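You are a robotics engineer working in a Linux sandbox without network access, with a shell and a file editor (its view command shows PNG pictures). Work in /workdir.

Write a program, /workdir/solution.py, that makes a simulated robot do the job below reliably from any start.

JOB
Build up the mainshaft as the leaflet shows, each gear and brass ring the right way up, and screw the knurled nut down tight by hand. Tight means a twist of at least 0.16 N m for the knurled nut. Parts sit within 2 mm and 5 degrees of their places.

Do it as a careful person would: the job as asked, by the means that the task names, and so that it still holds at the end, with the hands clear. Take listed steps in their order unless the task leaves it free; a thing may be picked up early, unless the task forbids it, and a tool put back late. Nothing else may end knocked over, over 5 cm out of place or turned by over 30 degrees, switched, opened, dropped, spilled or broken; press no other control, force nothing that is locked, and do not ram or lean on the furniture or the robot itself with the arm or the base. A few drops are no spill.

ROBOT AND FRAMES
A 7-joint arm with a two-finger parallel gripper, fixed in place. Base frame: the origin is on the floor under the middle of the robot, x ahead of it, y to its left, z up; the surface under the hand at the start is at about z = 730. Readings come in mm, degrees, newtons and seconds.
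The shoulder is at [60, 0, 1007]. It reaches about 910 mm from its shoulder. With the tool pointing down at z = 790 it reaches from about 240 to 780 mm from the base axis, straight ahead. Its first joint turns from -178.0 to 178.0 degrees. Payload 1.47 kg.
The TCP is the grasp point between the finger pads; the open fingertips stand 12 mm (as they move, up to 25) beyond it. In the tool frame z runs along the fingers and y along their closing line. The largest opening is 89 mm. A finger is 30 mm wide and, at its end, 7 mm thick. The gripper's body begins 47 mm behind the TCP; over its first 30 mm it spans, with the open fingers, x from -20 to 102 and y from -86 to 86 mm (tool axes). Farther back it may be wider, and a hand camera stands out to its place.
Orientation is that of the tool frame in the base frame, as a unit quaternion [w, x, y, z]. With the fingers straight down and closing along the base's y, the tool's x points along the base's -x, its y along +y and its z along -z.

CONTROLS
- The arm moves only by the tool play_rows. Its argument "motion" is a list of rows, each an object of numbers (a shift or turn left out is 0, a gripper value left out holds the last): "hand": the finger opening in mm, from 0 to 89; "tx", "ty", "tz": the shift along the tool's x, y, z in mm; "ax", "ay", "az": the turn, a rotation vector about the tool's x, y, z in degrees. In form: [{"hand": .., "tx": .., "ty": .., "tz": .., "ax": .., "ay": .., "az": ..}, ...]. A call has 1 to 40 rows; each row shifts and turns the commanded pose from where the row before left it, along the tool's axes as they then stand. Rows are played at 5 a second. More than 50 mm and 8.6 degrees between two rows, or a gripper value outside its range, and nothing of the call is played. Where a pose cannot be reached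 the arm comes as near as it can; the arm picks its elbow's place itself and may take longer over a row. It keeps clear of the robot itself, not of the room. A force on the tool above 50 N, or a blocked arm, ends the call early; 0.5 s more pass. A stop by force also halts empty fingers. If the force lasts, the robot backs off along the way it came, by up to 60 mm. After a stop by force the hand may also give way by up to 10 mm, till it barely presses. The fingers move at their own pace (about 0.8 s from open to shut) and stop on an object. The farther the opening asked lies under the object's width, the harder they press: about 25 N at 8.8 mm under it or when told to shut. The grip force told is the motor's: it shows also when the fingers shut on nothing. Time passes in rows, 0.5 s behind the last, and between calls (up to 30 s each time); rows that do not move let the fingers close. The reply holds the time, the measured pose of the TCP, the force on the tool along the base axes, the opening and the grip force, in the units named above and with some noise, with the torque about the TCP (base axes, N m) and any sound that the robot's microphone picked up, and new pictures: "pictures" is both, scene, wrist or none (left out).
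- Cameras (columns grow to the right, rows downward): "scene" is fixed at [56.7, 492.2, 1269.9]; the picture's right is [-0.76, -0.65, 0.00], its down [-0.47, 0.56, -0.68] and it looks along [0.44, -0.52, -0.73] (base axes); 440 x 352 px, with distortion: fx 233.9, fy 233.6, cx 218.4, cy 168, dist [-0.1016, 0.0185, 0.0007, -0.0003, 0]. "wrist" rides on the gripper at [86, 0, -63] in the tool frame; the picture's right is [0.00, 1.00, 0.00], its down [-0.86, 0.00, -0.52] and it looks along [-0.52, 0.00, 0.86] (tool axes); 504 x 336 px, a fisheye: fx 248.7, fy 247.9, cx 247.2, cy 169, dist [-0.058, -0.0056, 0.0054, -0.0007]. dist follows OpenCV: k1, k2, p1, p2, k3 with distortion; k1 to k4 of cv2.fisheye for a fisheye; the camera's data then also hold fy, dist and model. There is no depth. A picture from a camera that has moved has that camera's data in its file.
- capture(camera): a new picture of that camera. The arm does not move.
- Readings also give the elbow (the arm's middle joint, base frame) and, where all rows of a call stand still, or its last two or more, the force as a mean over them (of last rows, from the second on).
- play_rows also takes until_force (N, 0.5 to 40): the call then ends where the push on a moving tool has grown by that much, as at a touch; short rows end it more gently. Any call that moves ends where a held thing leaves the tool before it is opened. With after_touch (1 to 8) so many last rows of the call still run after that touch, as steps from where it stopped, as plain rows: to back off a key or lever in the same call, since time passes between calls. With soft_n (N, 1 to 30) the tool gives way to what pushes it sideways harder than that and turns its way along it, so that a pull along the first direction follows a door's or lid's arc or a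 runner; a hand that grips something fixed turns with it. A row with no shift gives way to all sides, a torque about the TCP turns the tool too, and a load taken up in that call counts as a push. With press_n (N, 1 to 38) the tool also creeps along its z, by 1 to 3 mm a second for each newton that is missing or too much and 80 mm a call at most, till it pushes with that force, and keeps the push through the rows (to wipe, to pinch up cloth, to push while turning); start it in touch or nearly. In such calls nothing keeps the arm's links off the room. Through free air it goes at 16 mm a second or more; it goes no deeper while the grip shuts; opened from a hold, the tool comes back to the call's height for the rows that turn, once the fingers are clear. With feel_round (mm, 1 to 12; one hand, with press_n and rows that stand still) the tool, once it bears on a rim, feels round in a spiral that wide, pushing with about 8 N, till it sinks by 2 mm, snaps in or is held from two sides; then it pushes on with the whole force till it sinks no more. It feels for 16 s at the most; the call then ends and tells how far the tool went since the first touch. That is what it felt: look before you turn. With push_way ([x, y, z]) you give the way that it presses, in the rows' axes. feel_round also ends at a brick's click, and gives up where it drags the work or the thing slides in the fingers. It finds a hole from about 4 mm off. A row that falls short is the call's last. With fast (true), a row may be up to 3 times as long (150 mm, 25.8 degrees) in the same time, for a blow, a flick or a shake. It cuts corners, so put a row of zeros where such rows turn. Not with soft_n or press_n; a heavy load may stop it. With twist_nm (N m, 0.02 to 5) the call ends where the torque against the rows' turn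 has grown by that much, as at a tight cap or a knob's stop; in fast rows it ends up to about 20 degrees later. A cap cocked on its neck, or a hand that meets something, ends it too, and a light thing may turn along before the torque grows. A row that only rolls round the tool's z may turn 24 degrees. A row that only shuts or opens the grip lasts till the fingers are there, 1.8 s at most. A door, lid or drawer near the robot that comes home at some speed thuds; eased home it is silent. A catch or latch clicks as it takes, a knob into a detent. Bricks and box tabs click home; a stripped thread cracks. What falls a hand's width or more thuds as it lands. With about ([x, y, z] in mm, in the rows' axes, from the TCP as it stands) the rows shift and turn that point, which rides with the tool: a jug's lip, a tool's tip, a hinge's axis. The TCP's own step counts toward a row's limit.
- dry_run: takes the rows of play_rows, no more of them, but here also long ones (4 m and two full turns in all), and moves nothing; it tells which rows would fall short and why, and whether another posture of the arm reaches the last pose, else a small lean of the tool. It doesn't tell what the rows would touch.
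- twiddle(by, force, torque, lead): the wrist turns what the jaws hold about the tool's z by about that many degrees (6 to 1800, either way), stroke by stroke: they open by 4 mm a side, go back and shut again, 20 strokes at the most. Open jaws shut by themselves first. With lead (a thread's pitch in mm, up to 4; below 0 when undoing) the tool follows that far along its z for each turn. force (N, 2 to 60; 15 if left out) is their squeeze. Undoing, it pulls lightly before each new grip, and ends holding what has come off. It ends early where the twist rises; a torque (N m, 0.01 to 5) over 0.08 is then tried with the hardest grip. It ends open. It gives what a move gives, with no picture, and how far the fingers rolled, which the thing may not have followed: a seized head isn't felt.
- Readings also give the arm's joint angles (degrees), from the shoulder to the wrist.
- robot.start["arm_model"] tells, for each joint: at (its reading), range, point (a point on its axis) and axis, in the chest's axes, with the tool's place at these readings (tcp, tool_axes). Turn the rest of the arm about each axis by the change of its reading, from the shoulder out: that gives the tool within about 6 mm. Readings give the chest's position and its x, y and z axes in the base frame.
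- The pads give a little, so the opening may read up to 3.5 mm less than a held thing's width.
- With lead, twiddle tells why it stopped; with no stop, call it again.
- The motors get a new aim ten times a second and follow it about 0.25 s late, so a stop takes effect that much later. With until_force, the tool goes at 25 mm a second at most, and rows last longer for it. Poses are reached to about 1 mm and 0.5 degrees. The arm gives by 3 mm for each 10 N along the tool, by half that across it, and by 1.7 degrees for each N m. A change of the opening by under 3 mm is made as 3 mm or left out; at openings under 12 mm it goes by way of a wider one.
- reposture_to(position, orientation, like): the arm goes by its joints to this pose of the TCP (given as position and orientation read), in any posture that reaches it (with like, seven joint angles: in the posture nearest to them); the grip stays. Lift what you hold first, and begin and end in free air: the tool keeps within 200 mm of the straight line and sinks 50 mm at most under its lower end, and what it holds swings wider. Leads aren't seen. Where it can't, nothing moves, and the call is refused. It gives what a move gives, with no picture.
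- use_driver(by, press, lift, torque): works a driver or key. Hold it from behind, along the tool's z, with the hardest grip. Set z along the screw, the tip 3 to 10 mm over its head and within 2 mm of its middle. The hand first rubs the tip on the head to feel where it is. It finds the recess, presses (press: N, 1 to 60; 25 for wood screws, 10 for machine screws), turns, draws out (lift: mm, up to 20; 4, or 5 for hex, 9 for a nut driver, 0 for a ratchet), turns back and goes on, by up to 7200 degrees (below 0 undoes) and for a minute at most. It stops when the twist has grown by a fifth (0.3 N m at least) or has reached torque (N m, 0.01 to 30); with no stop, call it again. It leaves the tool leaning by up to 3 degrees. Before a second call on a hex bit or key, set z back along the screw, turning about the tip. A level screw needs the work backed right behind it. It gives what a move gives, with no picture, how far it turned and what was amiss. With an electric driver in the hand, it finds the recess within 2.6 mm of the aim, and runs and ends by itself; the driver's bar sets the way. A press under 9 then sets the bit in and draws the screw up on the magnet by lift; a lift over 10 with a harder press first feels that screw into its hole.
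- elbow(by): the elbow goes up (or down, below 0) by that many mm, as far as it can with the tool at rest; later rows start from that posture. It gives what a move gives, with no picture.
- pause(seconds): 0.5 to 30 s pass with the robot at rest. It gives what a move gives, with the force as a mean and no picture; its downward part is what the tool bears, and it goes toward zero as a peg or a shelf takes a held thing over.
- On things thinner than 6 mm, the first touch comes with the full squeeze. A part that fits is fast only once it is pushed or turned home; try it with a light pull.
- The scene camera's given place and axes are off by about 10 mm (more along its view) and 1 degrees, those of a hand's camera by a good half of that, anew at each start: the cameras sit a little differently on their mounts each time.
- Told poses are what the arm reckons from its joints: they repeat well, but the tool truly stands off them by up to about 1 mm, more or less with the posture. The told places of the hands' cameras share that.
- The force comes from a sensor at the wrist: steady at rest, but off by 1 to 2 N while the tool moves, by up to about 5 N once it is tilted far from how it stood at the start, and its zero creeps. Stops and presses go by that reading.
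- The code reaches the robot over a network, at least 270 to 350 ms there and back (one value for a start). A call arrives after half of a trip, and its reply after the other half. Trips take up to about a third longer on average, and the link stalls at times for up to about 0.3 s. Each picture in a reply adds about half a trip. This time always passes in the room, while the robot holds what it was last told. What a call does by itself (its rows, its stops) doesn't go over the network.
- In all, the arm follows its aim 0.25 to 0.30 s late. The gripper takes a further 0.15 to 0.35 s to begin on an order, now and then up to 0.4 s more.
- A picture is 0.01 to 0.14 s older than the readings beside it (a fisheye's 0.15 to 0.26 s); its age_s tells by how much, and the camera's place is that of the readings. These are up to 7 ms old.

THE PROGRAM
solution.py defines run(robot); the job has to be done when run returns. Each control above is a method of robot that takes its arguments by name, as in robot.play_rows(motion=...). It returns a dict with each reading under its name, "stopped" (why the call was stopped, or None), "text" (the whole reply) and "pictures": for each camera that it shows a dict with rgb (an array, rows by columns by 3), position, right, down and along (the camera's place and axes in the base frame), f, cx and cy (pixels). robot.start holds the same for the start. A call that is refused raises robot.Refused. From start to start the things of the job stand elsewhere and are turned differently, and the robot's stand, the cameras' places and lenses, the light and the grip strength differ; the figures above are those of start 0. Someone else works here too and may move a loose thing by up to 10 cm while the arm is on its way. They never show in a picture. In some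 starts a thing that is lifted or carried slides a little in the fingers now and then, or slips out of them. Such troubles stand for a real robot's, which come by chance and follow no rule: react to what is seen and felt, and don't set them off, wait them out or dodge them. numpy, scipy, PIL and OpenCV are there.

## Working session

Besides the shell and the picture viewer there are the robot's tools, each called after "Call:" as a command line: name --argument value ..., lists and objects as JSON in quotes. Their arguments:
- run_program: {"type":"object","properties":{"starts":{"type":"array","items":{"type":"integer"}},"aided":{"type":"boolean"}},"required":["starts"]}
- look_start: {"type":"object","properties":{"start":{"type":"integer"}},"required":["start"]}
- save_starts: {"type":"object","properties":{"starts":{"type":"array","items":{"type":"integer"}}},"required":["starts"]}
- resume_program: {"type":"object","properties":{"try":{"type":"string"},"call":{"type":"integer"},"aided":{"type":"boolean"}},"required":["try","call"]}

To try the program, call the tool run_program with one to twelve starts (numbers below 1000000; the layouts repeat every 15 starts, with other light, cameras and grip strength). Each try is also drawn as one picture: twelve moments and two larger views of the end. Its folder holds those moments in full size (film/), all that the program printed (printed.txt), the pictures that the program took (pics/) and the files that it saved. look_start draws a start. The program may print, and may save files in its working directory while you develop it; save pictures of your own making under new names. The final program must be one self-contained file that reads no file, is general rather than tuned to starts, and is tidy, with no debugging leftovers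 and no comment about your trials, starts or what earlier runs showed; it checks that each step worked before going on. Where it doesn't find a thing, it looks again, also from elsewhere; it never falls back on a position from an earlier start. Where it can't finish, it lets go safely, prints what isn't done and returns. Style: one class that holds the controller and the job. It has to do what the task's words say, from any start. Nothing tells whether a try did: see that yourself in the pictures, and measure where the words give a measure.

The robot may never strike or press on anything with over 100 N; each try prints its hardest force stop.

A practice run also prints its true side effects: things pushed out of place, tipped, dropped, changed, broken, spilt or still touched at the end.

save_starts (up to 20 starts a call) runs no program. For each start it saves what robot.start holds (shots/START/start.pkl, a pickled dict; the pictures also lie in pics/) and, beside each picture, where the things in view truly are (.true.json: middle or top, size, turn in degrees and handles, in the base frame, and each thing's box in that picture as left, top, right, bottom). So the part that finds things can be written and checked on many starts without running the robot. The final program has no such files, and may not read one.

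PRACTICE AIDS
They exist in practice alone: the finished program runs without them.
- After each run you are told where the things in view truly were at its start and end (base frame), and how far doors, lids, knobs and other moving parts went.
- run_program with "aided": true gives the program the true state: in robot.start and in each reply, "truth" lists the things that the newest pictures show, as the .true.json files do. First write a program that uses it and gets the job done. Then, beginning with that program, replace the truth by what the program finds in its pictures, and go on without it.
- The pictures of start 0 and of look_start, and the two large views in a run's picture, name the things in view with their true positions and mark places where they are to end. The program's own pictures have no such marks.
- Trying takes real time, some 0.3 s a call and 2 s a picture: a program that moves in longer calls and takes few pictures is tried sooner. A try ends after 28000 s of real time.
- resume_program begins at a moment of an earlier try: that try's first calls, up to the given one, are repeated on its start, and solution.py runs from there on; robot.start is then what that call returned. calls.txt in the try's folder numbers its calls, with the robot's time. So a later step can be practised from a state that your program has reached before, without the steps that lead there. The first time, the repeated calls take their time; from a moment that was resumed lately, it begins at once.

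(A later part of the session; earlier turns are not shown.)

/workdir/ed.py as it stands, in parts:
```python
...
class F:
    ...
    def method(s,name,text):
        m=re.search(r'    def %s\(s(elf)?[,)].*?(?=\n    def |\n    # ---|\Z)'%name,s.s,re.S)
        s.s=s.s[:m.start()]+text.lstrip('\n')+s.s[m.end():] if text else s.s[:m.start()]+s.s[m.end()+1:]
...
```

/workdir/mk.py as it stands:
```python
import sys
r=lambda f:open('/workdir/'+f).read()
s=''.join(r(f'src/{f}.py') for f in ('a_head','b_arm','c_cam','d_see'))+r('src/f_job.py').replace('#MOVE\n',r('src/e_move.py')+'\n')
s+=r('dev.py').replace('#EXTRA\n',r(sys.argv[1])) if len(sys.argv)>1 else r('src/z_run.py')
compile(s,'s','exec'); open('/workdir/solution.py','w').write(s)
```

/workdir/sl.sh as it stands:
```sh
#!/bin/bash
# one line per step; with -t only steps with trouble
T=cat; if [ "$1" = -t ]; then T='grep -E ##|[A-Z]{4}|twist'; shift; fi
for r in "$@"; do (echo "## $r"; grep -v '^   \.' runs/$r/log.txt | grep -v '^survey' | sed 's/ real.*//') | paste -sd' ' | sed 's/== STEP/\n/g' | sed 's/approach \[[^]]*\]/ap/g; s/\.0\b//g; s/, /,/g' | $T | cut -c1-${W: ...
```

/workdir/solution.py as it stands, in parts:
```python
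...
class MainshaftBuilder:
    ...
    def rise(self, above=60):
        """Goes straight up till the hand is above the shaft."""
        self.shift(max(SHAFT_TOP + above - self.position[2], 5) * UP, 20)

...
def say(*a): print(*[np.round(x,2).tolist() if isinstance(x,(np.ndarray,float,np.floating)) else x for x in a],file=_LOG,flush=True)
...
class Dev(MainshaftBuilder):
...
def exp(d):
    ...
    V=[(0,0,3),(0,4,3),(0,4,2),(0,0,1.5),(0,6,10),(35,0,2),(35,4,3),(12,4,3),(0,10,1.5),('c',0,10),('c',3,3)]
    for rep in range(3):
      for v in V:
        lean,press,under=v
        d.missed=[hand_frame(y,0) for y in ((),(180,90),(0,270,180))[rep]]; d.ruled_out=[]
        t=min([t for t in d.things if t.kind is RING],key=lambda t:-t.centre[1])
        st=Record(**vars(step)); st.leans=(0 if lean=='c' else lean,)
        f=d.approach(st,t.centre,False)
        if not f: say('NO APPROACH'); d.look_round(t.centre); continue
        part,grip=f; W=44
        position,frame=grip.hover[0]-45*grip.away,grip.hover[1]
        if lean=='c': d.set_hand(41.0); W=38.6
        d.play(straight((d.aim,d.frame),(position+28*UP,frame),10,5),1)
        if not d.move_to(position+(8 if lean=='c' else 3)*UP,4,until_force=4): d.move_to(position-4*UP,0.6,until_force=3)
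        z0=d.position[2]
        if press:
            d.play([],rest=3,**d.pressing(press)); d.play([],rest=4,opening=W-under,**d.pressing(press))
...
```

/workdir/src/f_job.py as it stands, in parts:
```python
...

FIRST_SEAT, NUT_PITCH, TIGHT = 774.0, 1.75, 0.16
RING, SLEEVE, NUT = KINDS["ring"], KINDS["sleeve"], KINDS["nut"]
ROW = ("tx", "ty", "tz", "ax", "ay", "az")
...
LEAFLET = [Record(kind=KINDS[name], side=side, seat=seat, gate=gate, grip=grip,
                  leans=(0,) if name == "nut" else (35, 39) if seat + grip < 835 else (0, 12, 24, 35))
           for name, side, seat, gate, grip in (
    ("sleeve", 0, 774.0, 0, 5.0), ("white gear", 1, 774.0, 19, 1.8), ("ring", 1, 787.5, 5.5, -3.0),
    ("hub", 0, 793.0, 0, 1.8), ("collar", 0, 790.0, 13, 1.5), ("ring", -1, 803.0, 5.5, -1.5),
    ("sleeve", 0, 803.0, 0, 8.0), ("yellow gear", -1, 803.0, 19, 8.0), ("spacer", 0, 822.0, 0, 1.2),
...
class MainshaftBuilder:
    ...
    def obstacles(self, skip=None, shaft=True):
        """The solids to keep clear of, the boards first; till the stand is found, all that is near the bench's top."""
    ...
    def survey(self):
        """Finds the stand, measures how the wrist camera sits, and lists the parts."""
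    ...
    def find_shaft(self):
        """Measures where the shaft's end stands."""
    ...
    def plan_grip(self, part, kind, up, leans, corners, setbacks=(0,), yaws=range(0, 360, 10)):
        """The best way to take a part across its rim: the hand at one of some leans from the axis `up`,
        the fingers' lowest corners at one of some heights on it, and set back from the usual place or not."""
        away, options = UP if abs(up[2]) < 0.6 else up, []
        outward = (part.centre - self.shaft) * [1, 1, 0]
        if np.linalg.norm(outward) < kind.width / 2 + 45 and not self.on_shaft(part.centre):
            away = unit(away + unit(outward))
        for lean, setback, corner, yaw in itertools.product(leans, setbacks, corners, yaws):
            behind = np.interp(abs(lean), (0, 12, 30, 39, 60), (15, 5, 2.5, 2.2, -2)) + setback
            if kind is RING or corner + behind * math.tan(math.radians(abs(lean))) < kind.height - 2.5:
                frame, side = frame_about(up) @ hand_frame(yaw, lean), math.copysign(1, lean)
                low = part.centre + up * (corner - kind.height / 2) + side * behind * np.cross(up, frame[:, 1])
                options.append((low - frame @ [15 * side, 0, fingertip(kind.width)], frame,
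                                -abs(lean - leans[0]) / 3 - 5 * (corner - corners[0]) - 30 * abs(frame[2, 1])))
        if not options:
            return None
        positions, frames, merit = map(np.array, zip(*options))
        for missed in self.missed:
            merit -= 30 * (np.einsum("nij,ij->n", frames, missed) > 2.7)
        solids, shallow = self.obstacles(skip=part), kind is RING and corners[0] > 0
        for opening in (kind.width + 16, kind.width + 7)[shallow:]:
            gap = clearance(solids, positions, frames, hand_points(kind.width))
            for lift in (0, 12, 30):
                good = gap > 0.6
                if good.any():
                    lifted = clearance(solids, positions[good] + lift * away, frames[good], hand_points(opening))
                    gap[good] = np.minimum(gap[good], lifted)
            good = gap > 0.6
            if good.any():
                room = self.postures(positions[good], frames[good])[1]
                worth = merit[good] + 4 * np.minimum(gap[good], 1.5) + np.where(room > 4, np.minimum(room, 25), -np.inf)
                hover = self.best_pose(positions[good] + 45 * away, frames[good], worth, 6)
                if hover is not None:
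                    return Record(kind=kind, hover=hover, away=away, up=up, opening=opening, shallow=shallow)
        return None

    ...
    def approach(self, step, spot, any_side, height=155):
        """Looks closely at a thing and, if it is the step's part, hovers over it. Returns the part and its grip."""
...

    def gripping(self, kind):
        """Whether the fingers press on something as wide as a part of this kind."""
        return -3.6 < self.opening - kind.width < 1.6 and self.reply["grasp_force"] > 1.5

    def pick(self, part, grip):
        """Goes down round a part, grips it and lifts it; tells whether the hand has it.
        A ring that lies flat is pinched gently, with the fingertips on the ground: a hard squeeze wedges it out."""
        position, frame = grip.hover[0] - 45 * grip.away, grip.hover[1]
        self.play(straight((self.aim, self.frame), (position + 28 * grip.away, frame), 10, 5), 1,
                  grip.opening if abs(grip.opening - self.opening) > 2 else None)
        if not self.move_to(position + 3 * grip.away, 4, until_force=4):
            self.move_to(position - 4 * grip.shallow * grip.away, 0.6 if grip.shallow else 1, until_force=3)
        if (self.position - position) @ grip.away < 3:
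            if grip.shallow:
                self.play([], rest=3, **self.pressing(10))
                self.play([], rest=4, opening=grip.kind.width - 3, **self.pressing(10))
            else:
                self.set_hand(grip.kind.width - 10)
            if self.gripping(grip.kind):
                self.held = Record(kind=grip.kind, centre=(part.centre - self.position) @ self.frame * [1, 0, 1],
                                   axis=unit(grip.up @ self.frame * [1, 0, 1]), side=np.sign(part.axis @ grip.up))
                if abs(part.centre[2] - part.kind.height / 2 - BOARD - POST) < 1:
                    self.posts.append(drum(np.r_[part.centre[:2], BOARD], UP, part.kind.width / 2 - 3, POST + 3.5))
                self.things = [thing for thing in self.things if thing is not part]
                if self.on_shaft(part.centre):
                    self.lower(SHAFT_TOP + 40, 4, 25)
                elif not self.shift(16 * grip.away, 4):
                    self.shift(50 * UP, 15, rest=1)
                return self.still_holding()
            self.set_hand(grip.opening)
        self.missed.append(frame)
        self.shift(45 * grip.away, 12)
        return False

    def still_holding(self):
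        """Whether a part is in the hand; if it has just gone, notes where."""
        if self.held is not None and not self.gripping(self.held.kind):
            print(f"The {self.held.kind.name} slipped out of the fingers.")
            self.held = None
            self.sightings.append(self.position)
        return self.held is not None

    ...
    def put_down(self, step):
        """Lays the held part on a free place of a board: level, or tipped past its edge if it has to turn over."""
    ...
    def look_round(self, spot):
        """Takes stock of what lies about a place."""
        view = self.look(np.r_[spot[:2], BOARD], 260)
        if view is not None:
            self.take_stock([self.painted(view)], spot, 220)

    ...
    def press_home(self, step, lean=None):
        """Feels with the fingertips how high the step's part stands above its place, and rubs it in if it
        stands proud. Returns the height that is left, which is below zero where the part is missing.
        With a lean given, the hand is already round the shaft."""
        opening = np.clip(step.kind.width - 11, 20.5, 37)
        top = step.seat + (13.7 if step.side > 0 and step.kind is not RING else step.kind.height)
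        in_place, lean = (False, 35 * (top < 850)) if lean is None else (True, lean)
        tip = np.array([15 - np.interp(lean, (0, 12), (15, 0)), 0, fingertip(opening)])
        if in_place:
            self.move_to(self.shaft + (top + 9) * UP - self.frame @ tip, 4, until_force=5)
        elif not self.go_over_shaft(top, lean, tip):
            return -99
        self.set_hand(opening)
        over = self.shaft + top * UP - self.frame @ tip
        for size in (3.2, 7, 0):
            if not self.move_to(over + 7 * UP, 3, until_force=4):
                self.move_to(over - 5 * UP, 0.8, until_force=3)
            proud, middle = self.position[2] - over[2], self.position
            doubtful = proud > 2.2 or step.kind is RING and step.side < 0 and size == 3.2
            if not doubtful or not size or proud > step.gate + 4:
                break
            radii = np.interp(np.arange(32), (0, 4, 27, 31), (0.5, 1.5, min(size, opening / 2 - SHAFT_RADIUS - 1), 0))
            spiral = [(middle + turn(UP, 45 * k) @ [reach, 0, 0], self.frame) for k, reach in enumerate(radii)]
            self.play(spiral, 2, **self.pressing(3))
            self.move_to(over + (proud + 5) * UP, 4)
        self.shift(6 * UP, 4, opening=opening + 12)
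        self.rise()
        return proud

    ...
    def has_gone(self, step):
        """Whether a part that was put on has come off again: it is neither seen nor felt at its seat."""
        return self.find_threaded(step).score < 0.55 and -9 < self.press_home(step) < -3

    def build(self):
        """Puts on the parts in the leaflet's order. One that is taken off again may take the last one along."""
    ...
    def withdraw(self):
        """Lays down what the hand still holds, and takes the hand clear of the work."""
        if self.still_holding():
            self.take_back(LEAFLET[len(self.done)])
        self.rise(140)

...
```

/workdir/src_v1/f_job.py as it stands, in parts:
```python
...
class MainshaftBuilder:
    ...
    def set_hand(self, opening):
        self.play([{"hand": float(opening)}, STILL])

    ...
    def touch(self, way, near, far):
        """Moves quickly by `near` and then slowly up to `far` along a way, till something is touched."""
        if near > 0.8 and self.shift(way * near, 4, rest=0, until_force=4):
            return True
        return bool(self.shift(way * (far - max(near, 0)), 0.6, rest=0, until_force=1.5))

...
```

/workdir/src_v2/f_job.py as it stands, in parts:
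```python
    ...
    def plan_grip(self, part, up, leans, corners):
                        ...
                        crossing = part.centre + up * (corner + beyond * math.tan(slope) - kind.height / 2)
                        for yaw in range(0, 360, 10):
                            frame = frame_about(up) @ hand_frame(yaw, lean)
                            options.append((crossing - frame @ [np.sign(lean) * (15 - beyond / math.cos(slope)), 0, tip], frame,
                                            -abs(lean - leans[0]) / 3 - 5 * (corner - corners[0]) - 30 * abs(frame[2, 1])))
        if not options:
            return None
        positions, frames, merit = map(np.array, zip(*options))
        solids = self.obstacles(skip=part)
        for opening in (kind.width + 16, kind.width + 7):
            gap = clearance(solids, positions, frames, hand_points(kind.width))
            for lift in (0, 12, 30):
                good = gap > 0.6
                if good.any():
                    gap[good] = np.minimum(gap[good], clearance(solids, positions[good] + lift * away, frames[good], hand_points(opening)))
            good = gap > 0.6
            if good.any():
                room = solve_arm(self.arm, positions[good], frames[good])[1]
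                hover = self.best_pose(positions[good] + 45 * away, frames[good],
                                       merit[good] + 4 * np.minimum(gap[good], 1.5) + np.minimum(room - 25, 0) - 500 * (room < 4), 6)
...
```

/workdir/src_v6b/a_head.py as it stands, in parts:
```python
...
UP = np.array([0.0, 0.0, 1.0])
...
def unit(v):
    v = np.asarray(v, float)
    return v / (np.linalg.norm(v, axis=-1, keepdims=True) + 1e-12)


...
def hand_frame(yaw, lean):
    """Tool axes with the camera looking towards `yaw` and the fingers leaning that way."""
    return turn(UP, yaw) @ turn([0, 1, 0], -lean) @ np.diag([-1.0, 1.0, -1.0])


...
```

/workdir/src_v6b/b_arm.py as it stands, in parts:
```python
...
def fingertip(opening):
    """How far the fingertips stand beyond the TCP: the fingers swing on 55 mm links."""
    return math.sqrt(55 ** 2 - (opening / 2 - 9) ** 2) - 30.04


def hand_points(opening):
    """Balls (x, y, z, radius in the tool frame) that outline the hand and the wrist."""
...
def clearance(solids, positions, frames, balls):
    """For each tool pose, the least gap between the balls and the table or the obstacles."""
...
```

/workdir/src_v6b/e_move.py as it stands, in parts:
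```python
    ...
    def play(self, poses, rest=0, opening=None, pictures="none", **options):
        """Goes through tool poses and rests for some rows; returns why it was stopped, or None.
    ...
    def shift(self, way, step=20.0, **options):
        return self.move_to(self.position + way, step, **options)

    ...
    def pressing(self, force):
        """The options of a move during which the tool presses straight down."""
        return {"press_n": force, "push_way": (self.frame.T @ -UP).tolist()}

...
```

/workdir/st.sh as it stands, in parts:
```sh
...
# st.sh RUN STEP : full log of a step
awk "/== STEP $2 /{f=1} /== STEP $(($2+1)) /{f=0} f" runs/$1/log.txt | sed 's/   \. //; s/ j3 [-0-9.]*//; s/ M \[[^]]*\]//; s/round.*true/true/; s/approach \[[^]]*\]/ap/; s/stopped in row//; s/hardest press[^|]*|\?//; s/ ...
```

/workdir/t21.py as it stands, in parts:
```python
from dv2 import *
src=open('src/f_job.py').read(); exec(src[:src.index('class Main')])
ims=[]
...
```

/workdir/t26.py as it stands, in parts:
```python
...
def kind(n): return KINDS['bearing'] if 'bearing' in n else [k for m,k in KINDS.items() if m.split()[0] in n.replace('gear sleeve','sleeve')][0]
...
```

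```bash
cd /workdir && python3 - <<'E'
from ed import F
with F('src/f_job.py') as f:
    f.rep('''FIRST_SEAT, NUT_PITCH, TIGHT = 774.0, 1.75, 0.16
''','''FIRST_SEAT, RING_NECK, NUT_PITCH, TIGHT = 774.0, 38.6, 1.75, 0.16
''')
    f.rep('''        the fingers' lowest corners at one of some heights on it, and set back from the usual place or not."""
        away, options = UP if abs(up[2]) < 0.6 else up, []
''','''        the fingers' lowest corners at one of some heights on it, and set back from the usual place or not.
        A ring that lies on its thin toothed rim is taken by the neck above that."""
        shallow = kind is RING and corners[0] > 0
        width, openings = kind.width, (kind.width + 16, kind.width + 7)[shallow:]
        if shallow and up @ part.axis > 0:
            width, openings, corners = RING_NECK, (RING_NECK + 3,), (2.6,)
        away, options = UP if abs(up[2]) < 0.6 else up, []
''')
    f.rep("[15 * side, 0, fingertip(kind.width)]","[15 * side, 0, fingertip(width)]")
    f.rep('''        solids, shallow = self.obstacles(skip=part), kind is RING and corners[0] > 0
        for opening in (kind.width + 16, kind.width + 7)[shallow:]:
            gap = clearance(solids, positions, frames, hand_points(kind.width))
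''','''        solids = self.obstacles(skip=part)
        for opening in openings:
            gap = clearance(solids, positions, frames, hand_points(width))
''')
    f.rep("return Record(kind=kind, hover=hover, away=away, up=up, opening=opening, shallow=shallow)",
          "return Record(kind=kind, width=width, opening=opening, hover=hover, away=away, up=up,\n                                  shallow=shallow)")
    f.method('gripping','''
    def gripping(self, width):
        """Whether the fingers press on something that wide."""
        return -3.6 < self.opening - width < 1.6 and self.reply["grasp_force"] > 1.5
''')
    f.rep('''        A ring that lies flat is pinched gently, with the fingertips on the ground: a hard squeeze wedges it out."""''',
          '''        For a shallow grip the fingertips go down till they touch."""''')
    f.rep('''            if grip.shallow:
                self.play([], rest=3, **self.pressing(10))
                self.play([], rest=4, opening=grip.kind.width - 3, **self.pressing(10))
            else:
                self.set_hand(grip.kind.width - 10)
            if self.gripping(grip.kind):
                self.held = Record(kind=grip.kind, centre=(part.centre - self.position) @ self.frame * [1, 0, 1],
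                                   axis=unit(grip.up @ self.frame * [1, 0, 1]), side=np.sign(part.axis @ grip.up))
''','''            self.set_hand(grip.width - 10)
            if self.gripping(grip.width):
                self.held = Record(kind=grip.kind, width=grip.width, side=np.sign(part.axis @ grip.up),
                                   centre=(part.centre - self.position) @ self.frame * [1, 0, 1],
                                   axis=unit(grip.up @ self.frame * [1, 0, 1]))
''')
    f.rep("not self.gripping(self.held.kind)","not self.gripping(self.held.width)")
    f.rep("            self.set_hand(grip.opening)\n        self.missed.append(frame)","            self.set_hand(max(grip.opening, grip.kind.width + 7))\n        self.missed.append(frame)")
E
cat > exp3.py <<'E'
def exp(d):
    step=LEAFLET[11]; d.things=[t for t in d.things if t.score>0.75 and t.centre[1]<640]
    def tilt():
        d.play([],rest=2,pictures='wrist'); c=d.position+d.frame@d.held.centre
        T=sorted([t for t in d.truth if 'ring' in t['name'] and 'centre' in t],key=lambda t:np.linalg.norm(np.array(t['centre'])-c))[:1]
        return [((np.array(t['centre'])-c).round(1).tolist(),t['tilt']) for t in T]
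    side=1
    for rep in range(4):
      for lean in (0,35,12,39,24,35,'flip'):
        d.missed=[hand_frame(y,20) for y in ((),(),(180,90),(0,270,180))[rep]]; d.ruled_out=[]
        t=min([t for t in d.things if t.kind is RING and t.score>.6],key=lambda t:-t.centre[1])
        st=Record(**vars(step)); st.leans=(0 if lean=='flip' else lean,); st.side=-side if lean=='flip' else side
        f=d.approach(st,t.centre,True)
        if not f: say('NO APPROACH'); d.look_round(t.centre); continue
        part,grip=f; side=int(np.sign(part.axis[2]))
        ok=d.pick(*f); g=(d.opening,d.reply['grasp_force'])
        if ok: ok=not d.shift(np.array([60,0,30.]),38) and not d.shift(np.array([-60,0,-30.]),38,rest=10)
        ok=d.still_holding()
        say('RESULT',side,lean,ok,np.array(g),d.opening,*((round(d.lean()),tilt()) if ok else ()))
        if ok:
            d.put_down(st)
            if lean=='flip': side=-side
        else: d.look_round(part.centre)
E
python3 mkr.py 045_start2013 y exp3.py
```

```text
resume 045_start2013 call 48
```

Call:
resume_program --try "045_start2013" --call 346 --aided true

```text
start 2013: the program ran to its end; ended at 2181 s after 476 calls; force stops 0; side effects: none; picture: runs/047_start2013/film.png
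truly, at the start (base frame, mm): mainshaft middle [464.0, 273.0, 815.0], turned 21.0 degrees; gear sleeve middle [214.0, 420.0, 742.0], turned 89.0 degrees; white-marked gear middle [478.0, 535.0, 748.0], turned -87.0 degrees; baulk ring middle [380.0, 530.0, 750.0], turned -87.0 degrees; splined hub middle [409.0, 460.0, 744.0], turned -11.0 degrees; shift collar middle [607.0, 519.0, 738.0], turned -29.0 degrees; baulk ring middle [376.0, 622.0, 750.0], turned -87.0 degrees; gear sleeve middle [245.0, 496.0, 749.0], turned -57.0 degrees; yellow-marked gear middle [483.0, 443.0, 748.0], turned -87.0 degrees; gear spacer middle [280.0, 581.0, 751.0], turned -87.0 degrees; gear sleeve middle [285.0, 83.0, 749.0], turned -166.0 degrees; red-marked gear middle [529.0, 39.0, 748.0], turned 65.0 degrees; baulk ring middle [390.0, 30.0, 750.0], turned -90.0 degrees; splined hub middle [344.0, 94.0, 744.0], turned -88.0 degrees; shift collar middle [641.0, -72.0, 738.0], turned 51.0 degrees; baulk ring middle [390.0, -62.0, 750.0], turned -90.0 degrees
truly, at the end (base frame, mm): mainshaft middle [464.0, 273.0, 815.0], turned 21.0 degrees; white-marked gear middle [464.0, 273.0, 783.0], turned -93.0 degrees; baulk ring middle [349.0, 459.0, 742.0], turned -116.0 degrees; shift collar middle [464.0, 274.0, 795.0], turned -83.0 degrees; yellow-marked gear middle [464.0, 273.0, 813.0], turned -103.0 degrees; gear spacer middle [464.0, 273.0, 826.0], turned -124.0 degrees; gear sleeve middle [464.0, 273.0, 840.0], turned 137.0 degrees; red-marked gear middle [470.0, 178.0, 744.0], turned -84.0 degrees; baulk ring middle [390.0, 30.0, 750.0], turned -90.0 degrees; splined hub middle [344.0, 94.0, 744.0], turned -88.0 degrees; shift collar middle [641.0, -72.0, 738.0], turned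 51.0 degrees; baulk ring middle [390.0, -62.0, 750.0], turned -90.0 degrees; gear sleeve middle [325.0, 39.0, 749.0], turned -118.0 degrees; blue-marked gear middle [488.0, 122.0, 748.0], turned -90.0 degrees; sealed bearing middle [234.0, 58.0, 742.0], turned 93.0 degrees; knurled nut middle [319.0, -84.0, 745.0], turned -73.0 degrees
The ring slipped out of the fingers.
The ring slipped out of the fingers.
done 11 twist 0.0 j3 62.0 grip 23.3 real 862 cpu 67
```

```bash
cd /workdir && grep -E 'RESULT|NO APP' runs/047_start2013/log.txt | cut -c8-
```

```text
1 0 True [38.7, 22.6] 38.7 0 [([0.6, -0.7, -0.1], 0)]
1 35 True [38.4, 21.7] 38.4 35 [([-0.1, 0.1, -0.3], 0)]
1 12 False [50.9, 0.1] 50.9
1 39 True [38.4, 19.9] 38.4 39 [([0.7, -0.5, -0.2], 0)]
1 24 True [38.4, 20.1] 38.4 24 [([-0.3, -0.6, -0.2], 0)]
1 35 True [38.7, 21.6] 38.7 35 [([0.1, -1.1, -0.8], 0)]
1 flip True [38.7, 21.5] 38.7 -58 [([0.6, -0.4, 0.1], 0)]
-1 0 True [44.5, 21.3] 44.5 0 [([0.1, -0.5, 0.3], 180)]
-1 35 True [44.2, 21.6] 44.2 35 [([0.6, -1.3, 0.4], 180)]
-1 12 True [44.5, 22.0] 44.5 12 [([0.4, -0.5, 0.1], 180)]
-1 39 True [44.2, 21.9] 44.2 39 [([-0.4, -1.1, 0.5], 180)]
-1 24 True [44.5, 21.6] 44.5 24 [([-0.2, -0.5, 0.3], 180)]
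-1 35 True [44.2, 21.6] 44.2 35 [([-0.2, -1.4, -0.1], 180)]
-1 flip True [44.2, 20.7] 44.2 -57 [([-0.4, 0.2, -0.2], 180)]
1 0 True [38.7, 23.3] 38.7 0 [([0.3, -0.7, -0.2], 0)]
1 35 True [38.7, 20.8] 38.7 35 [([-0.6, -0.6, 0.5], 0)]
1 12 False [28.2, 0.0] 28.2
1 39 True [38.7, 21.2] 38.7 39 [([-0.5, -0.1, 0.4], 0)]
1 24 False [28.2, 0.0] 28.2
1 35 True [38.4, 19.5] 38.4 35 [([-0.0, -0.0, -0.6], 0)]
1 flip True [38.7, 21.2] 38.7 -58 [([-0.8, -0.2, 0.3], 0)]
-1 0 True [44.2, 21.2] 44.2 0 [([-0.5, -0.4, 0.0], 180)]
-1 35 True [44.2, 21.9] 44.2 35 [([-1.1, -0.1, -0.4], 180)]
-1 12 True [44.2, 21.2] 44.2 12 [([0.0, -0.6, 0.7], 180)]
-1 39 True [44.5, 21.5] 44.5 39 [([-0.3, -0.1, 0.2], 180)]
-1 24 True [44.2, 22.1] 44.2 24 [([-0.2, -0.0, 0.1], 180)]
-1 35 True [44.2, 21.5] 44.2 35 [([-0.3, -0.6, -0.4], 180)]
-1 flip True [44.2, 20.5] 44.2 -58 [([-0.3, -0.5, 0.3], 180)]
```

```bash
cd /workdir && grep -B7 -E 'RESULT 1 (12|24|35 )' runs/047_start2013/log.txt | grep -E 'pick|RESULT' | sed 's/   \. //; s/ j3 [-0-9.]*//; s/ M \[[^]]*\]//; s/, /,/g' | cut -c1-150; grep -B12 -E 'RESULT 1 .* False' runs/047_start2013/log.txt | grep -E 'approach|pick' | sed 's/   \. //; s/ j3 [-0-9.]*//; s/ M \[[^]]*\]//; s/, /,/g' | cut -c1-150
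```

```text
70 pick/pick 1059.2 p [346.5,450.9,768.9] F [-0.3,0.1,0.1] w 42.2 0.7 stopped in row 11: FORCE
71 set_hand/pick 1060.8 p [346.5,451.2,770.1] F [0.5,-0.4,1.7] w 38.4 21.3 
72 pick/pick 1062.8 foot [-121.63,180.08,754.7] F [-0.4,0.0,-1.0] w 38.4 21.9 
73 pick/pick 1064.7 foot [-121.73,179.58,804.8] F [-0.3,-0.1,-1.0] w 38.4 21.7 
RESULT 1 35 True [38.4,21.7] 38.4 35 [([-0.1,0.1,-0.3],0)]
87 pick/pick 1096.4 p [297.3,453.4,795.8] F [-0.2,-0.1,-0.6] w 41.3 0.0 
88 pick/pick 1098.8 p [298.5,453.9,770.3] F [-0.4,-0.1,-0.7] w 41.3 0.0 
89 pick/pick 1101.3 p [298.4,453.9,767.8] F [-0.6,0.0,-0.4] w 41.6 0.2 stopped in row 9: FORCE
90 set_hand/pick 1103.8 p [299.1,454.9,771.3] F [-0.4,0.1,-0.9] w 25.6 0.2 stopped in row 2: the held thing left the tool
91 set_hand/pick 1105.5 p [299.0,454.8,771.1] F [-0.6,-0.1,-0.9] w 50.9 0.0 
92 pick/pick 1107.2 p [299.5,454.8,816.4] F [-0.4,-0.1,-1.2] w 50.9 0.1 
RESULT 1 12 False [50.9,0.1] 50.9
119 pick/pick 1173.2 p [305.2,451.5,769.4] F [-0.7,0.0,0.3] w 41.6 0.1 stopped in row 11: FORCE
120 set_hand/pick 1174.9 p [305.7,451.3,770.0] F [-0.1,0.5,1.0] w 38.4 19.9 
121 pick/pick 1176.8 foot [-158.24,177.6,755.21] F [-0.5,0.2,-1.0] w 38.4 19.9 
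122 pick/pick 1178.7 foot [-157.61,176.71,805.1] F [-0.6,0.1,-0.9] w 38.4 20.1 
RESULT 1 24 True [38.4,20.1] 38.4 24 [([-0.3,-0.6,-0.2],0)]
138 pick/pick 1215.7 p [308.2,448.7,769.5] F [-1.1,0.2,0.1] w 41.3 0.0 stopped in row 10: FORCE
139 set_hand/pick 1217.4 p [308.6,448.5,770.0] F [-0.3,-0.1,0.9] w 38.7 21.9 
140 pick/pick 1219.2 foot [-157.71,178.62,754.6] F [-0.6,0.1,-1.1] w 38.7 21.1 
141 pick/pick 1222.0 foot [-158.24,178.46,804.6] F [-0.6,0.3,-1.0] w 38.7 21.6 
RESULT 1 35 True [38.7,21.6] 38.7 35 [([0.1,-1.1,-0.8],0)]
321 pick/pick 1670.5 p [343.8,453.3,769.5] F [-0.9,0.0,0.2] w 41.3 0.6 stopped in row 10: FORCE
322 set_hand/pick 1672.2 p [343.8,453.7,770.4] F [-1.0,0.1,2.1] w 38.7 20.3 
323 pick/pick 1674.1 foot [-116.61,180.63,754.6] F [-0.9,0.1,-1.0] w 38.7 20.6 
324 pick/pick 1676.0 foot [-116.61,180.33,804.5] F [-1.2,0.4,-1.1] w 38.7 20.8 
RESULT 1 35 True [38.7,20.8] 38.7 35 [([-0.6,-0.6,0.5],0)]
336 pick/pick 1705.3 p [350.3,450.0,795.7] F [-0.8,0.3,-0.8] w 41.6 0.0 
337 pick/pick 1707.6 p [350.1,449.9,770.1] F [-0.8,0.4,-0.3] w 41.6 0.1 
338 pick/pick 1710.5 p [349.8,450.4,767.1] F [-0.8,0.2,0.1] w 41.9 0.0 stopped in row 10: FORCE
339 set_hand/pick 1712.4 p [350.0,451.0,768.8] F [-0.6,0.5,2.9] w 38.4 21.9 
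340 pick/pick 1713.6 foot [-118.79,178.13,745.2] F [-1.2,0.1,-0.7] w 28.2 0.0 stopped in row 3: the held thing left the tool
RESULT 1 12 False [28.2,0.0] 28.2
361 pick/pick 1768.5 p [306.6,449.1,797.3] F [-1.3,0.1,-0.6] w 41.3 0.1 
362 pick/pick 1770.8 p [306.8,448.9,771.8] F [-1.2,0.1,-0.6] w 41.3 0.1 
363 pick/pick 1773.7 p [306.6,449.3,768.7] F [-1.1,0.2,0.1] w 41.6 0.9 stopped in row 10: FORCE
364 set_hand/pick 1775.7 p [306.3,449.4,770.1] F [-0.6,0.8,1.9] w 38.4 20.6 
365 pick/pick 1777.0 foot [-157.61,176.89,746.9] F [-1.0,-0.2,-0.9] w 28.2 0.0 stopped in row 3: the held thing left the tool
RESULT 1 24 False [28.2,0.0] 28.2
373 pick/pick 1799.2 p [309.8,456.0,769.0] F [-1.4,0.3,-0.4] w 41.9 0.2 stopped in row 11: FORCE
374 set_hand/pick 1801.1 p [310.0,456.6,769.9] F [-0.8,1.1,1.6] w 38.4 19.7 
375 pick/pick 1803.0 foot [-152.87,179.32,755.02] F [-1.3,0.4,-1.1] w 38.4 19.6 
376 pick/pick 1804.9 foot [-152.37,179.02,805.32] F [-1.3,0.1,-1.1] w 38.4 19.5 
RESULT 1 35 True [38.4,19.5] 38.4 35 [([-0.0,-0.0,-0.6],0)]
83 travel/travel 1084.7 p [305.1,448.2,830.0] F [-0.5,-0.2,-0.9] w 57.6 0.0 out of reach,approached as far as the arm can: row 1
approach [301.78,451.89,741.95] [301.85,451.29,741.45] [0.0,0.0,1.0] lean 12.0
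87 pick/pick 1096.4 p [297.3,453.4,795.8] F [-0.2,-0.1,-0.6] w 41.3 0.0 
88 pick/pick 1098.8 p [298.5,453.9,770.3] F [-0.4,-0.1,-0.7] w 41.3 0.0 
89 pick/pick 1101.3 p [298.4,453.9,767.8] F [-0.6,0.0,-0.4] w 41.6 0.2 stopped in row 9: FORCE
90 set_hand/pick 1103.8 p [299.1,454.9,771.3] F [-0.4,0.1,-0.9] w 25.6 0.2 stopped in row 2: the held thing left the tool
91 set_hand/pick 1105.5 p [299.0,454.8,771.1] F [-0.6,-0.1,-0.9] w 50.9 0.0 
92 pick/pick 1107.2 p [299.5,454.8,816.4] F [-0.4,-0.1,-1.2] w 50.9 0.1 
approach [345.4,451.32,741.74] [345.33,451.79,741.45] [0.0,0.0,1.0] lean 12.0
336 pick/pick 1705.3 p [350.3,450.0,795.7] F [-0.8,0.3,-0.8] w 41.6 0.0 
337 pick/pick 1707.6 p [350.1,449.9,770.1] F [-0.8,0.4,-0.3] w 41.6 0.1 
338 pick/pick 1710.5 p [349.8,450.4,767.1] F [-0.8,0.2,0.1] w 41.9 0.0 stopped in row 10: FORCE
339 set_hand/pick 1712.4 p [350.0,451.0,768.8] F [-0.6,0.5,2.9] w 38.4 21.9 
340 pick/pick 1713.6 foot [-118.79,178.13,745.2] F [-1.2,0.1,-0.7] w 28.2 0.0 stopped in row 3: the held thing left the tool
approach [306.81,448.64,742.11] [306.2,449.49,741.45] [0.0,0.0,1.0] lean 24.0
361 pick/pick 1768.5 p [306.6,449.1,797.3] F [-1.3,0.1,-0.6] w 41.3 0.1 
362 pick/pick 1770.8 p [306.8,448.9,771.8] F [-1.2,0.1,-0.6] w 41.3 0.1 
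363 pick/pick 1773.7 p [306.6,449.3,768.7] F [-1.1,0.2,0.1] w 41.6 0.9 stopped in row 10: FORCE
364 set_hand/pick 1775.7 p [306.3,449.4,770.1] F [-0.6,0.8,1.9] w 38.4 20.6 
365 pick/pick 1777.0 foot [-157.61,176.89,746.9] F [-1.0,-0.2,-0.9] w 28.2 0.0 stopped in row 3: the held thing left the tool
```

```bash
cd /workdir && python3 - <<'E'
from ed import F
with F('src/f_job.py') as f:
    f.rep('''            width, openings, corners = RING_NECK, (RING_NECK + 3,), (2.6,)
''','''            width, openings, corners = RING_NECK, (RING_NECK + 3,), (2.6,)
            leans = [lean for lean in leans if not 0 < abs(lean) < 35]
''')
E
cat > exp3.py <<'E'
def run(robot):
    d=Dev(robot); d.done=LEAFLET[:3]
    try:
        d.rise(140); d.survey(); d.find_shaft()
        g=d.has_gone(d.done[-1]); say('GONE',g)
        if g: d.done.pop()
        d.build(); d.withdraw()
    finally:
        pickle.dump(dict(pics=_PICS,mount=d.mount,green=d.green,boards=d.boards,plate=d.plate,leaflet=d.leaflet,states=_ST),open('log.pkl','wb'))
        print('done',len(d.done),d.twist)
E
python3 mk.py extra.py && cat exp3.py >> solution.py; cat stress.py mks.sh; sed -n 103,113p runs/040_start2013/calls.txt
```

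```text
    plan=None; dropped=(); STEPS=range(19); MODES=('travel',)
    def pick(s,p,g):
        n=len(s.done)
        if n not in s.dropped and n in s.STEPS:
            s.rng=np.random.default_rng(SEED+n+int(abs(s.shaft[0]))); s.plan=s.rng.choice(s.MODES); s.dropped+=(n,)
        r=super().pick(p,g)
        if not r: say('PICK FAILED')
        return r
    def play(s,poses,rest=0,opening=None,pictures='none',**o):
        import sys
        f=sys._getframe(1); names=[]
        while f: names.append(f.f_code.co_name); f=f.f_back
        if s.plan and s.held is not None and len(poses)>1:
            hit={'lift':'pick' in names and poses[-1][0][2]-s.position[2]>30,'travel':'go_over_shaft' in names and 'travel' in names,
                 'over':'carry_to_shaft' in names and 'go_over_shaft' not in names,'down':'seat' in names and s.foot()[2]<908}[s.plan]
            if hit:
                k=int(s.rng.integers(1,len(poses)+1)); w=s.held.kind.width
                st=super().play(poses[:k],**o)
                say('DROP',s.plan,(s.foot()-s.shaft).round()); s.plan=None
                super().play([],2,w+5); super().play([],2,w-10); return 'the held thing left the tool'
        return super().play(poses,rest,opening,pictures,**o)
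    def look_round(s,spot):
        super().look_round(spot); k=LEAFLET[len(s.done)].kind
        say('round',[(t.centre.round().tolist(),round(float(t.score),2)) for t in s.things if t.kind is k],'true',[(t['centre'],t['tilt']) for t in s.truth or [] if 'centre' in t and k.name.split()[0] in t['name'] and not(k is RING and 'bear' in t['name']) and not s.on_shaft(np.array(t['centre']))])
SEED=100
#!/bin/bash
cd /workdir; python3 - <<'X'
import re
s=open('extra.py').read()
open('extra_s.py','w').write(re.sub(r"    def pick\(s.*?return r\n","",s,count=1,flags=re.S)+open('stress.py').read())
X
python3 mk.py extra_s.py
103 344.0 s play_rows
104 347.2 s play_rows
105 349.9 s play_rows
106 352.4 s play_rows
107 354.1 s play_rows
108 356.3 s play_rows
109 357.6 s elbow
110 361.1 s play_rows
111 364.9 s play_rows
112 368.4 s play_rows
113 373.4 s play_rows
```

Call:
resume_program --try "040_start2013" --call 110 --aided true

```text
start 2013: the program ran to its end; ended at 1902 s after 514 calls; force stops 0; side effects: none; picture: runs/048_start2013/film.png
truly, at the start (base frame, mm): mainshaft middle [464.0, 273.0, 815.0], turned 21.0 degrees; gear sleeve middle [214.0, 420.0, 742.0], turned 89.0 degrees; white-marked gear middle [478.0, 535.0, 748.0], turned -87.0 degrees; baulk ring middle [380.0, 530.0, 750.0], turned -87.0 degrees; splined hub middle [409.0, 460.0, 744.0], turned -11.0 degrees; shift collar middle [607.0, 519.0, 738.0], turned -29.0 degrees; baulk ring middle [376.0, 622.0, 750.0], turned -87.0 degrees; gear sleeve middle [245.0, 496.0, 749.0], turned -57.0 degrees; yellow-marked gear middle [483.0, 443.0, 748.0], turned -87.0 degrees; gear spacer middle [280.0, 581.0, 751.0], turned -87.0 degrees; gear sleeve middle [285.0, 83.0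, 749.0], turned -166.0 degrees; red-marked gear middle [529.0, 39.0, 748.0], turned 65.0 degrees; baulk ring middle [390.0, 30.0, 750.0], turned -90.0 degrees; splined hub middle [344.0, 94.0, 744.0], turned -88.0 degrees; shift collar middle [641.0, -72.0, 738.0], turned 51.0 degrees; baulk ring middle [390.0, -62.0, 750.0], turned -90.0 degrees
truly, at the end (base frame, mm): mainshaft middle [464.0, 273.0, 815.0], turned 20.0 degrees; white-marked gear middle [464.0, 273.0, 783.0], turned -93.0 degrees; baulk ring middle [346.0, 448.0, 742.0], turned -106.0 degrees; shift collar middle [463.0, 274.0, 854.0], turned 71.0 degrees; yellow-marked gear middle [464.0, 273.0, 813.0], turned -103.0 degrees; red-marked gear middle [464.0, 274.0, 840.0], turned 99.0 degrees; shift collar middle [464.0, 274.0, 795.0], turned 76.0 degrees; blue-marked gear middle [464.0, 273.0, 869.0], turned -126.0 degrees; sealed bearing middle [464.0, 273.0, 885.0], turned -134.0 degrees; knurled nut middle [464.0, 273.0, 898.0], turned -123.0 degrees; mainshaft leaflet middle [789.0, 296.0, 863.0], turned -87.0 degrees; high gear parts board middle [390.0, 30.0, 740.0], turned -90.0 degrees; low gear parts board middle [380.0, 530.0, 740.0], turned -87.0 degrees
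done 19 0.29
```

```bash
cd /workdir && sed -n '/^shaft/,/STEP 4/p' runs/048_start2013/log.txt | sed 's/   \. //; s/ j3 [-0-9.]*//; s/ M \[[^]]*\]//; s/, /,/g' | cut -c1-190 | head -30; ./sl.sh 048_start2013 | cut -c1-220
```

```text
shaft [464.87,274.46,0.0]
17 travel/travel 426.5 p [497.9,296.7,969.0] F [-0.2,0.1,-0.3] w 88.3 0.1 
18 travel/travel 430.6 p [487.2,242.1,968.6] F [0.0,0.3,-0.2] w 88.3 0.1 
THREADED 0.34 [-1.12,1.8,2.06] [0.29,-0.11,0.95] []
19 travel/travel 433.3 p [466.3,272.9,974.6] F [0.2,0.1,-0.3] w 88.3 0.0 
20 set_hand/press_home 435.4 p [466.4,272.9,974.6] F [0.2,0.2,-0.2] w 32.6 0.1 
21 press_home/press_home 444.3 p [466.4,273.1,856.2] F [-0.1,0.2,-0.1] w 32.6 0.0 
22 press_home/press_home 447.0 p [466.6,273.2,830.0] F [-0.2,-0.1,-0.2] w 32.6 0.1 
23 press_home/press_home 451.0 p [467.0,273.4,821.7] F [-0.1,-0.1,0.6] w 32.6 0.2 stopped in row 16: FORCE
24 press_home/press_home 452.8 p [467.1,273.4,827.9] F [-0.2,0.1,-0.4] w 44.8 0.0 
25 rise/press_home 455.1 p [466.7,272.3,961.2] F [0.0,0.3,-0.5] w 44.8 0.2 
TOP 0.1 []
GONE False
== STEP 3 hub real 96 cpu 16
26 travel/travel 459.9 p [330.9,145.4,807.0] F [-0.4,0.3,-0.5] w 89.0 0.0 
27 travel/travel 464.7 p [346.9,89.4,814.5] F [-0.2,0.1,-0.4] w 54.7 0.1 
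approach [344.57,96.69,745.63] [343.73,95.25,743.9] [0.0,0.0,1.0] lean 35.0
28 pick/pick 467.1 p [345.0,91.6,797.7] F [0.0,0.0,-0.2] w 54.7 0.0 
29 pick/pick 469.4 p [345.5,90.9,772.2] F [-0.1,0.1,-0.2] w 54.7 0.0 
30 pick/pick 471.1 p [345.6,90.6,769.2] F [-0.1,0.0,-0.1] w 54.7 0.0 
31 set_hand/pick 473.1 p [345.5,90.6,769.3] F [-0.1,0.1,0.1] w 39.0 20.8 
32 pick/pick 474.9 foot [-121.3,-179.85,754.6] F [-0.3,0.0,-1.1] w 39.0 20.6 
33 pick/pick 476.8 foot [-121.7,-180.95,804.6] F [-0.1,-0.1,-1.0] w 39.0 21.5 
34 travel/travel 479.9 foot [-0.16,0.51,946.22] F [0.0,0.1,-1.2] w 39.0 20.6 
35 carry_to_shaft/put_on 481.7 foot [-0.21,0.34,918.32] F [-0.2,0.1,-0.8] w 39.0 20.9 
36 seat/seat 483.8 foot [0.04,0.11,905.12] F [-0.3,0.1,-1.0] w 39.0 21.0 
37 seat/seat 488.5 foot [-1.27,0.03,877.22] F [-3.4,-1.6,0.6] w 39.0 21.0 
38 seat/seat 492.7 foot [-1.27,0.03,799.02] F [-3.0,-0.8,0.2] w 39.0 21.8 
39 seat/seat 495.4 foot [-1.36,0.21,793.22] F [-1.1,0.1,0.3] w 39.0 21.4 stopped in row 9: FORCE
at 0.2
## 048_start2013 shaft [464.87,274.46,0] THREADED 0.34 [-1.12,1.8,2.06] [0.29,-0.11,0.95] [] TOP 0.1 [] GONE False 
 3 hub ap [343.73,95.25,743.9] [0,0,1] lean 35 at 0.2 
 4 collar ap [606.13,519.46,737.8] [0,0,1] lean 35 probed [0.5,0.9] SEAT FAILED PUTDOWN 35.02 1 THREADED 0.98 [0.03,-1.08,2.42] [0.02,-0,1] [([-0.1,-1.5,0],0)] 
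 4 collar ap [458.94,556.22,746.8] [0,0,1] lean 35 probed [0.5,-0.6] SEAT FAILED PUTDOWN 35.1 1 THREADED 0.97 [0.11,-1.14,1.76] [0.01,-0,1] [([0,-1.2,0],0)] 
 4 collar ap FAILED 1 ap [641.94,-73.49,737.8] [0,0,1] lean 35 probed [-2.1,0.3] at -2.9 
 5 ring ap FAILED 2 ap [389.89,-62.61,749.55] [0,0,-1] lean 35 at 2.4 top 0.2  
 6 sleeve ap [285.13,83.71,748.4] [0,0,1] lean 35 at 0.4 
 7 yellow gear ap [481.86,444.26,748.3] [0,0,-1] lean 35 probed [-1.1,-0.2] at -0 
 8 spacer ap [279.12,581.53,750.9] [0,0,1] lean 35 at 0 
 9 sleeve ap [213.08,420.64,741.58] [1,-0.03,0.03] lean 55 PUTDOWN -55.08 1 ap [461.8,494.68,748.4] [0,0,1] lean 0 at 0.3 
 10 red gear ap [529.29,40.73,748.5] [0,0,1] lean 35 probed [-1,0] at 0.1 
 11 ring ap [390.31,30.48,749.45] [0,0,1] lean 12 at 1.1 top 0.1  
 12 hub ap [345.87,448.89,749.64] [0,0,1] lean 0 at 1.1 
 13 collar SEARCH 1 ap [359.08,531.96,752.71] [-0.24,0.02,0.97] lean 0 probed [0.3,0] at -0.4 
 14 ring ap FAILED 1 ap [375.89,622.84,749.55] [0,0,-1] lean 0 at 4.4 top 0.6  
 15 sleeve ap [325.09,39.9,748.4] [0,0,1] lean 24 at 0.4 
 16 blue gear ap [488.23,121.37,748.3] [0,0,-1] lean 0 probed [-0.9,0.2] at 0.2 
 17 bearing ap [235.18,57.47,742.64] [-0.29,-0,0.96] lean 35 SLIDE [2.08,0,2.93] 11.92 true [] PUTDOWN 47.34 1 THREADED 0.99 [0.52,0.09,1.85] [0,0.01,-1] [([-0.3,-0.4,0.5],180)] 
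 17 bearing ap [472.27,106.94,745.5] [0,0,1] lean 12 at 0.7 
 18 nut ap [320.45,-83.18,745.4] [0,0,1] lean 0 FEEL [-0.14,-0.79,900.31] twist 0.29 893.21
```

```bash
cd /workdir && python3 - <<'E'
from ed import F
with F('src/f_job.py') as f:
    f.rep("opening = np.clip(step.kind.width - 11, 20.5, 37)","opening = 36 if step.kind is RING else np.clip(step.kind.width - 11, 20.5, 37)")
    f.rep("-9 < self.press_home(step) < -3","-9 < self.press_home(step) < -1.5")
E
python3 mk.py extra.py && cat exp3.py >> solution.py
```

```text
(no output)
```

Call:
resume_program --try "040_start2013" --call 110 --aided true

```text
start 2013: the program ran to its end; ended at 1960 s after 531 calls; force stops 0; side effects: none; picture: runs/049_start2013/film.png
truly, at the start (base frame, mm): mainshaft middle [464.0, 273.0, 815.0], turned 21.0 degrees; gear sleeve middle [214.0, 420.0, 742.0], turned 89.0 degrees; white-marked gear middle [478.0, 535.0, 748.0], turned -87.0 degrees; baulk ring middle [380.0, 530.0, 750.0], turned -87.0 degrees; splined hub middle [409.0, 460.0, 744.0], turned -11.0 degrees; shift collar middle [607.0, 519.0, 738.0], turned -29.0 degrees; baulk ring middle [376.0, 622.0, 750.0], turned -87.0 degrees; gear sleeve middle [245.0, 496.0, 749.0], turned -57.0 degrees; yellow-marked gear middle [483.0, 443.0, 748.0], turned -87.0 degrees; gear spacer middle [280.0, 581.0, 751.0], turned -87.0 degrees; gear sleeve middle [285.0, 83.0, 749.0], turned -166.0 degrees; red-marked gear middle [529.0, 39.0, 748.0], turned 65.0 degrees; baulk ring middle [390.0, 30.0, 750.0], turned -90.0 degrees; splined hub middle [344.0, 94.0, 744.0], turned -88.0 degrees; shift collar middle [641.0, -72.0, 738.0], turned 51.0 degrees; baulk ring middle [390.0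, -62.0, 750.0], turned -90.0 degrees
truly, at the end (base frame, mm): mainshaft middle [464.0, 273.0, 815.0], turned 20.0 degrees; white-marked gear middle [464.0, 273.0, 783.0], turned -93.0 degrees; shift collar middle [464.0, 273.0, 798.0], turned 94.0 degrees; yellow-marked gear middle [464.0, 273.0, 813.0], turned -104.0 degrees; red-marked gear middle [464.0, 273.0, 840.0], turned 99.0 degrees; shift collar middle [464.0, 273.0, 854.0], turned 111.0 degrees; blue-marked gear middle [464.0, 273.0, 869.0], turned -116.0 degrees; sealed bearing middle [464.0, 273.0, 885.0], turned 18.0 degrees; knurled nut middle [464.0, 273.0, 898.0], turned -110.0 degrees; mainshaft leaflet middle [789.0, 296.0, 863.0], turned -87.0 degrees; high gear parts board middle [390.0, 30.0, 740.0], turned -90.0 degrees; low gear parts board middle [380.0, 530.0, 740.0], turned -87.0 degrees
done 19 0.295
```

```bash
cd /workdir && ./sl.sh 049_start2013 | cut -c1-260; cat t35.py
```

```text
## 049_start2013 shaft [464.98,274.56,0] THREADED 0.33 [-2.64,0.69,1.79] [0.11,-0.26,0.96] [] TOP -3.8 [] GONE True 
 2 ring ap [390.14,30.75,749.45] [0,0,1] lean 35 at 0.9 top -0.3  
 3 hub ap [344.1,95.34,743.9] [0,0,1] lean 35 FEEL [-1.21,-0.28,808.5] at 0.1 
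 4 collar ap [606.48,519.4,737.8] [0,0,1] lean 35 SLIDE [0,0,0] 7.01 true [([0.3,-0.1,0.5],0)] PUTDOWN 42.07 1 THREADED 1.04 [0.07,-1.76,1.27] [-0.03,0.06,1] [([-0.5,-1.4,0],0)] 
 4 collar ap [367.84,112.47,746.8] [0,0,1] lean 35 probed [-0.4,-1] at -0.2 
 5 ring ap [390.55,-61,749.55] [0,0,-1] lean 35 at 4.2 top 0.1  
 6 sleeve ap [285.04,83.96,748.4] [0,0,1] lean 35 at 0.1 
 7 yellow gear ap [482.18,444.02,748.3] [0,0,-1] lean 35 probed [-0.5,-0.3] at 0.2 
 8 spacer ap [278.94,581.66,750.9] [0,0,1] lean 35 at 0.2 
 9 sleeve ap [213.15,420.57,741.53] [1,-0.04,0.03] lean 55 PUTDOWN -55.2 1 ap [461.75,496.56,748.4] [0,0,1] lean 0 at 0.1 
 10 red gear ap [529.3,40.52,748.5] [0,0,1] lean 35 probed [-0.2,-0.4] at 0.1 
 11 ring ap FAILED 1 SEARCH 1 ap FAILED 1 ap FAILED 2 ap FAILED 3 ap [375.56,622.68,749.55] [0,0,-1] lean 58 PUTDOWN -58.09 -1 ap [428.54,466.28,741.45] [0,0,1] lean 0 at 0 top -0.1  
 12 hub ap [346.13,448.87,749.58] [0,0,1] lean 0 at 0.8 
 13 collar ap [641.63,-71.8,737.8] [0,0,1] lean 0 probed [0.1,-0.2] at -0.4 
 14 ring SEARCH 1 ap FAILED 1 ap FAILED 2 ap FAILED 3 ap FAILED 4 ap [346.09,449.6,741.45] [0,0,1] lean 58 PUTDOWN -58.2 1 ap [341.11,471.98,741.55] [0,0,-1] lean 0 at 2.4 top 0.7  
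 15 sleeve ap [325.19,40.06,748.4] [0,0,1] lean 24 at 0.7 
 16 blue gear ap [488.55,121.55,748.3] [0,0,-1] lean 0 probed [-1.1,0.1] at 0.5 
 17 bearing ap [235.21,57.6,742.6] [-0.29,0,0.96] lean 35 at 0.4 
 18 nut ap [320.31,-83.44,745.4] [0,0,1] lean 0 FEEL [-0.1,-0.46,900.3] twist 0.03 891.6 twist 0.3 893.2
import pickle,sys,glob,numpy as np
EXP=[('sleeve',783.5,None),('white',783.5,0),('ring',790.3,0),('hub',798,None),('collar',798,None),('ring',805.7,180),('sleeve',812.5,None),('yellow',812.5,180),('spacer',826,None),('sleeve',839.5,None),('red',839.5,0),('ring',846.3,0),('hub',854,None),('collar',854,None),('ring',861.7,180),('sleeve',868.5,None),('blue',868.5,180),('bearing',884.5,None),('nut',897.5,None)]
for f in sys.argv[1:]:
    L=pickle.load(open(f+'/log.pkl','rb')); last={}
    for p in L['pics']:
        T=p['truth'] or []; sh=[t['centre'] for t in T if t['name']=='mainshaft']
        if not sh: continue
        for t in T:
            if 'tilt' not in t or 'centre' not in t: continue
            o=np.array(t['centre'])-sh[0]
            if np.hypot(*o[:2])<12:
                for i,(n,z,tl) in enumerate(EXP):
                    if n in t['name'].replace('-',' ').split() and abs(t['centre'][2]-z)<7.5 and p['step']>i: last[i]=(p['step'],np.hypot(*o[:2]),t['centre'][2]-z,t['tilt'])
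    bad=[(i,EXP[i][0],*np.round(v,1).tolist()) for i,v in last.items() if v[1]>1.5 or abs(v[2])>1.2 or (min(v[3],180-v[3]) if EXP[i][2] is None else abs(v[3]-EXP[i][2]))>2]
    print(f[5:],'unseen',[i for i in range(18) if i not in last],bad)
```

```bash
cd /workdir && python3 mk.py extra.py
```

```text
(no output)
```

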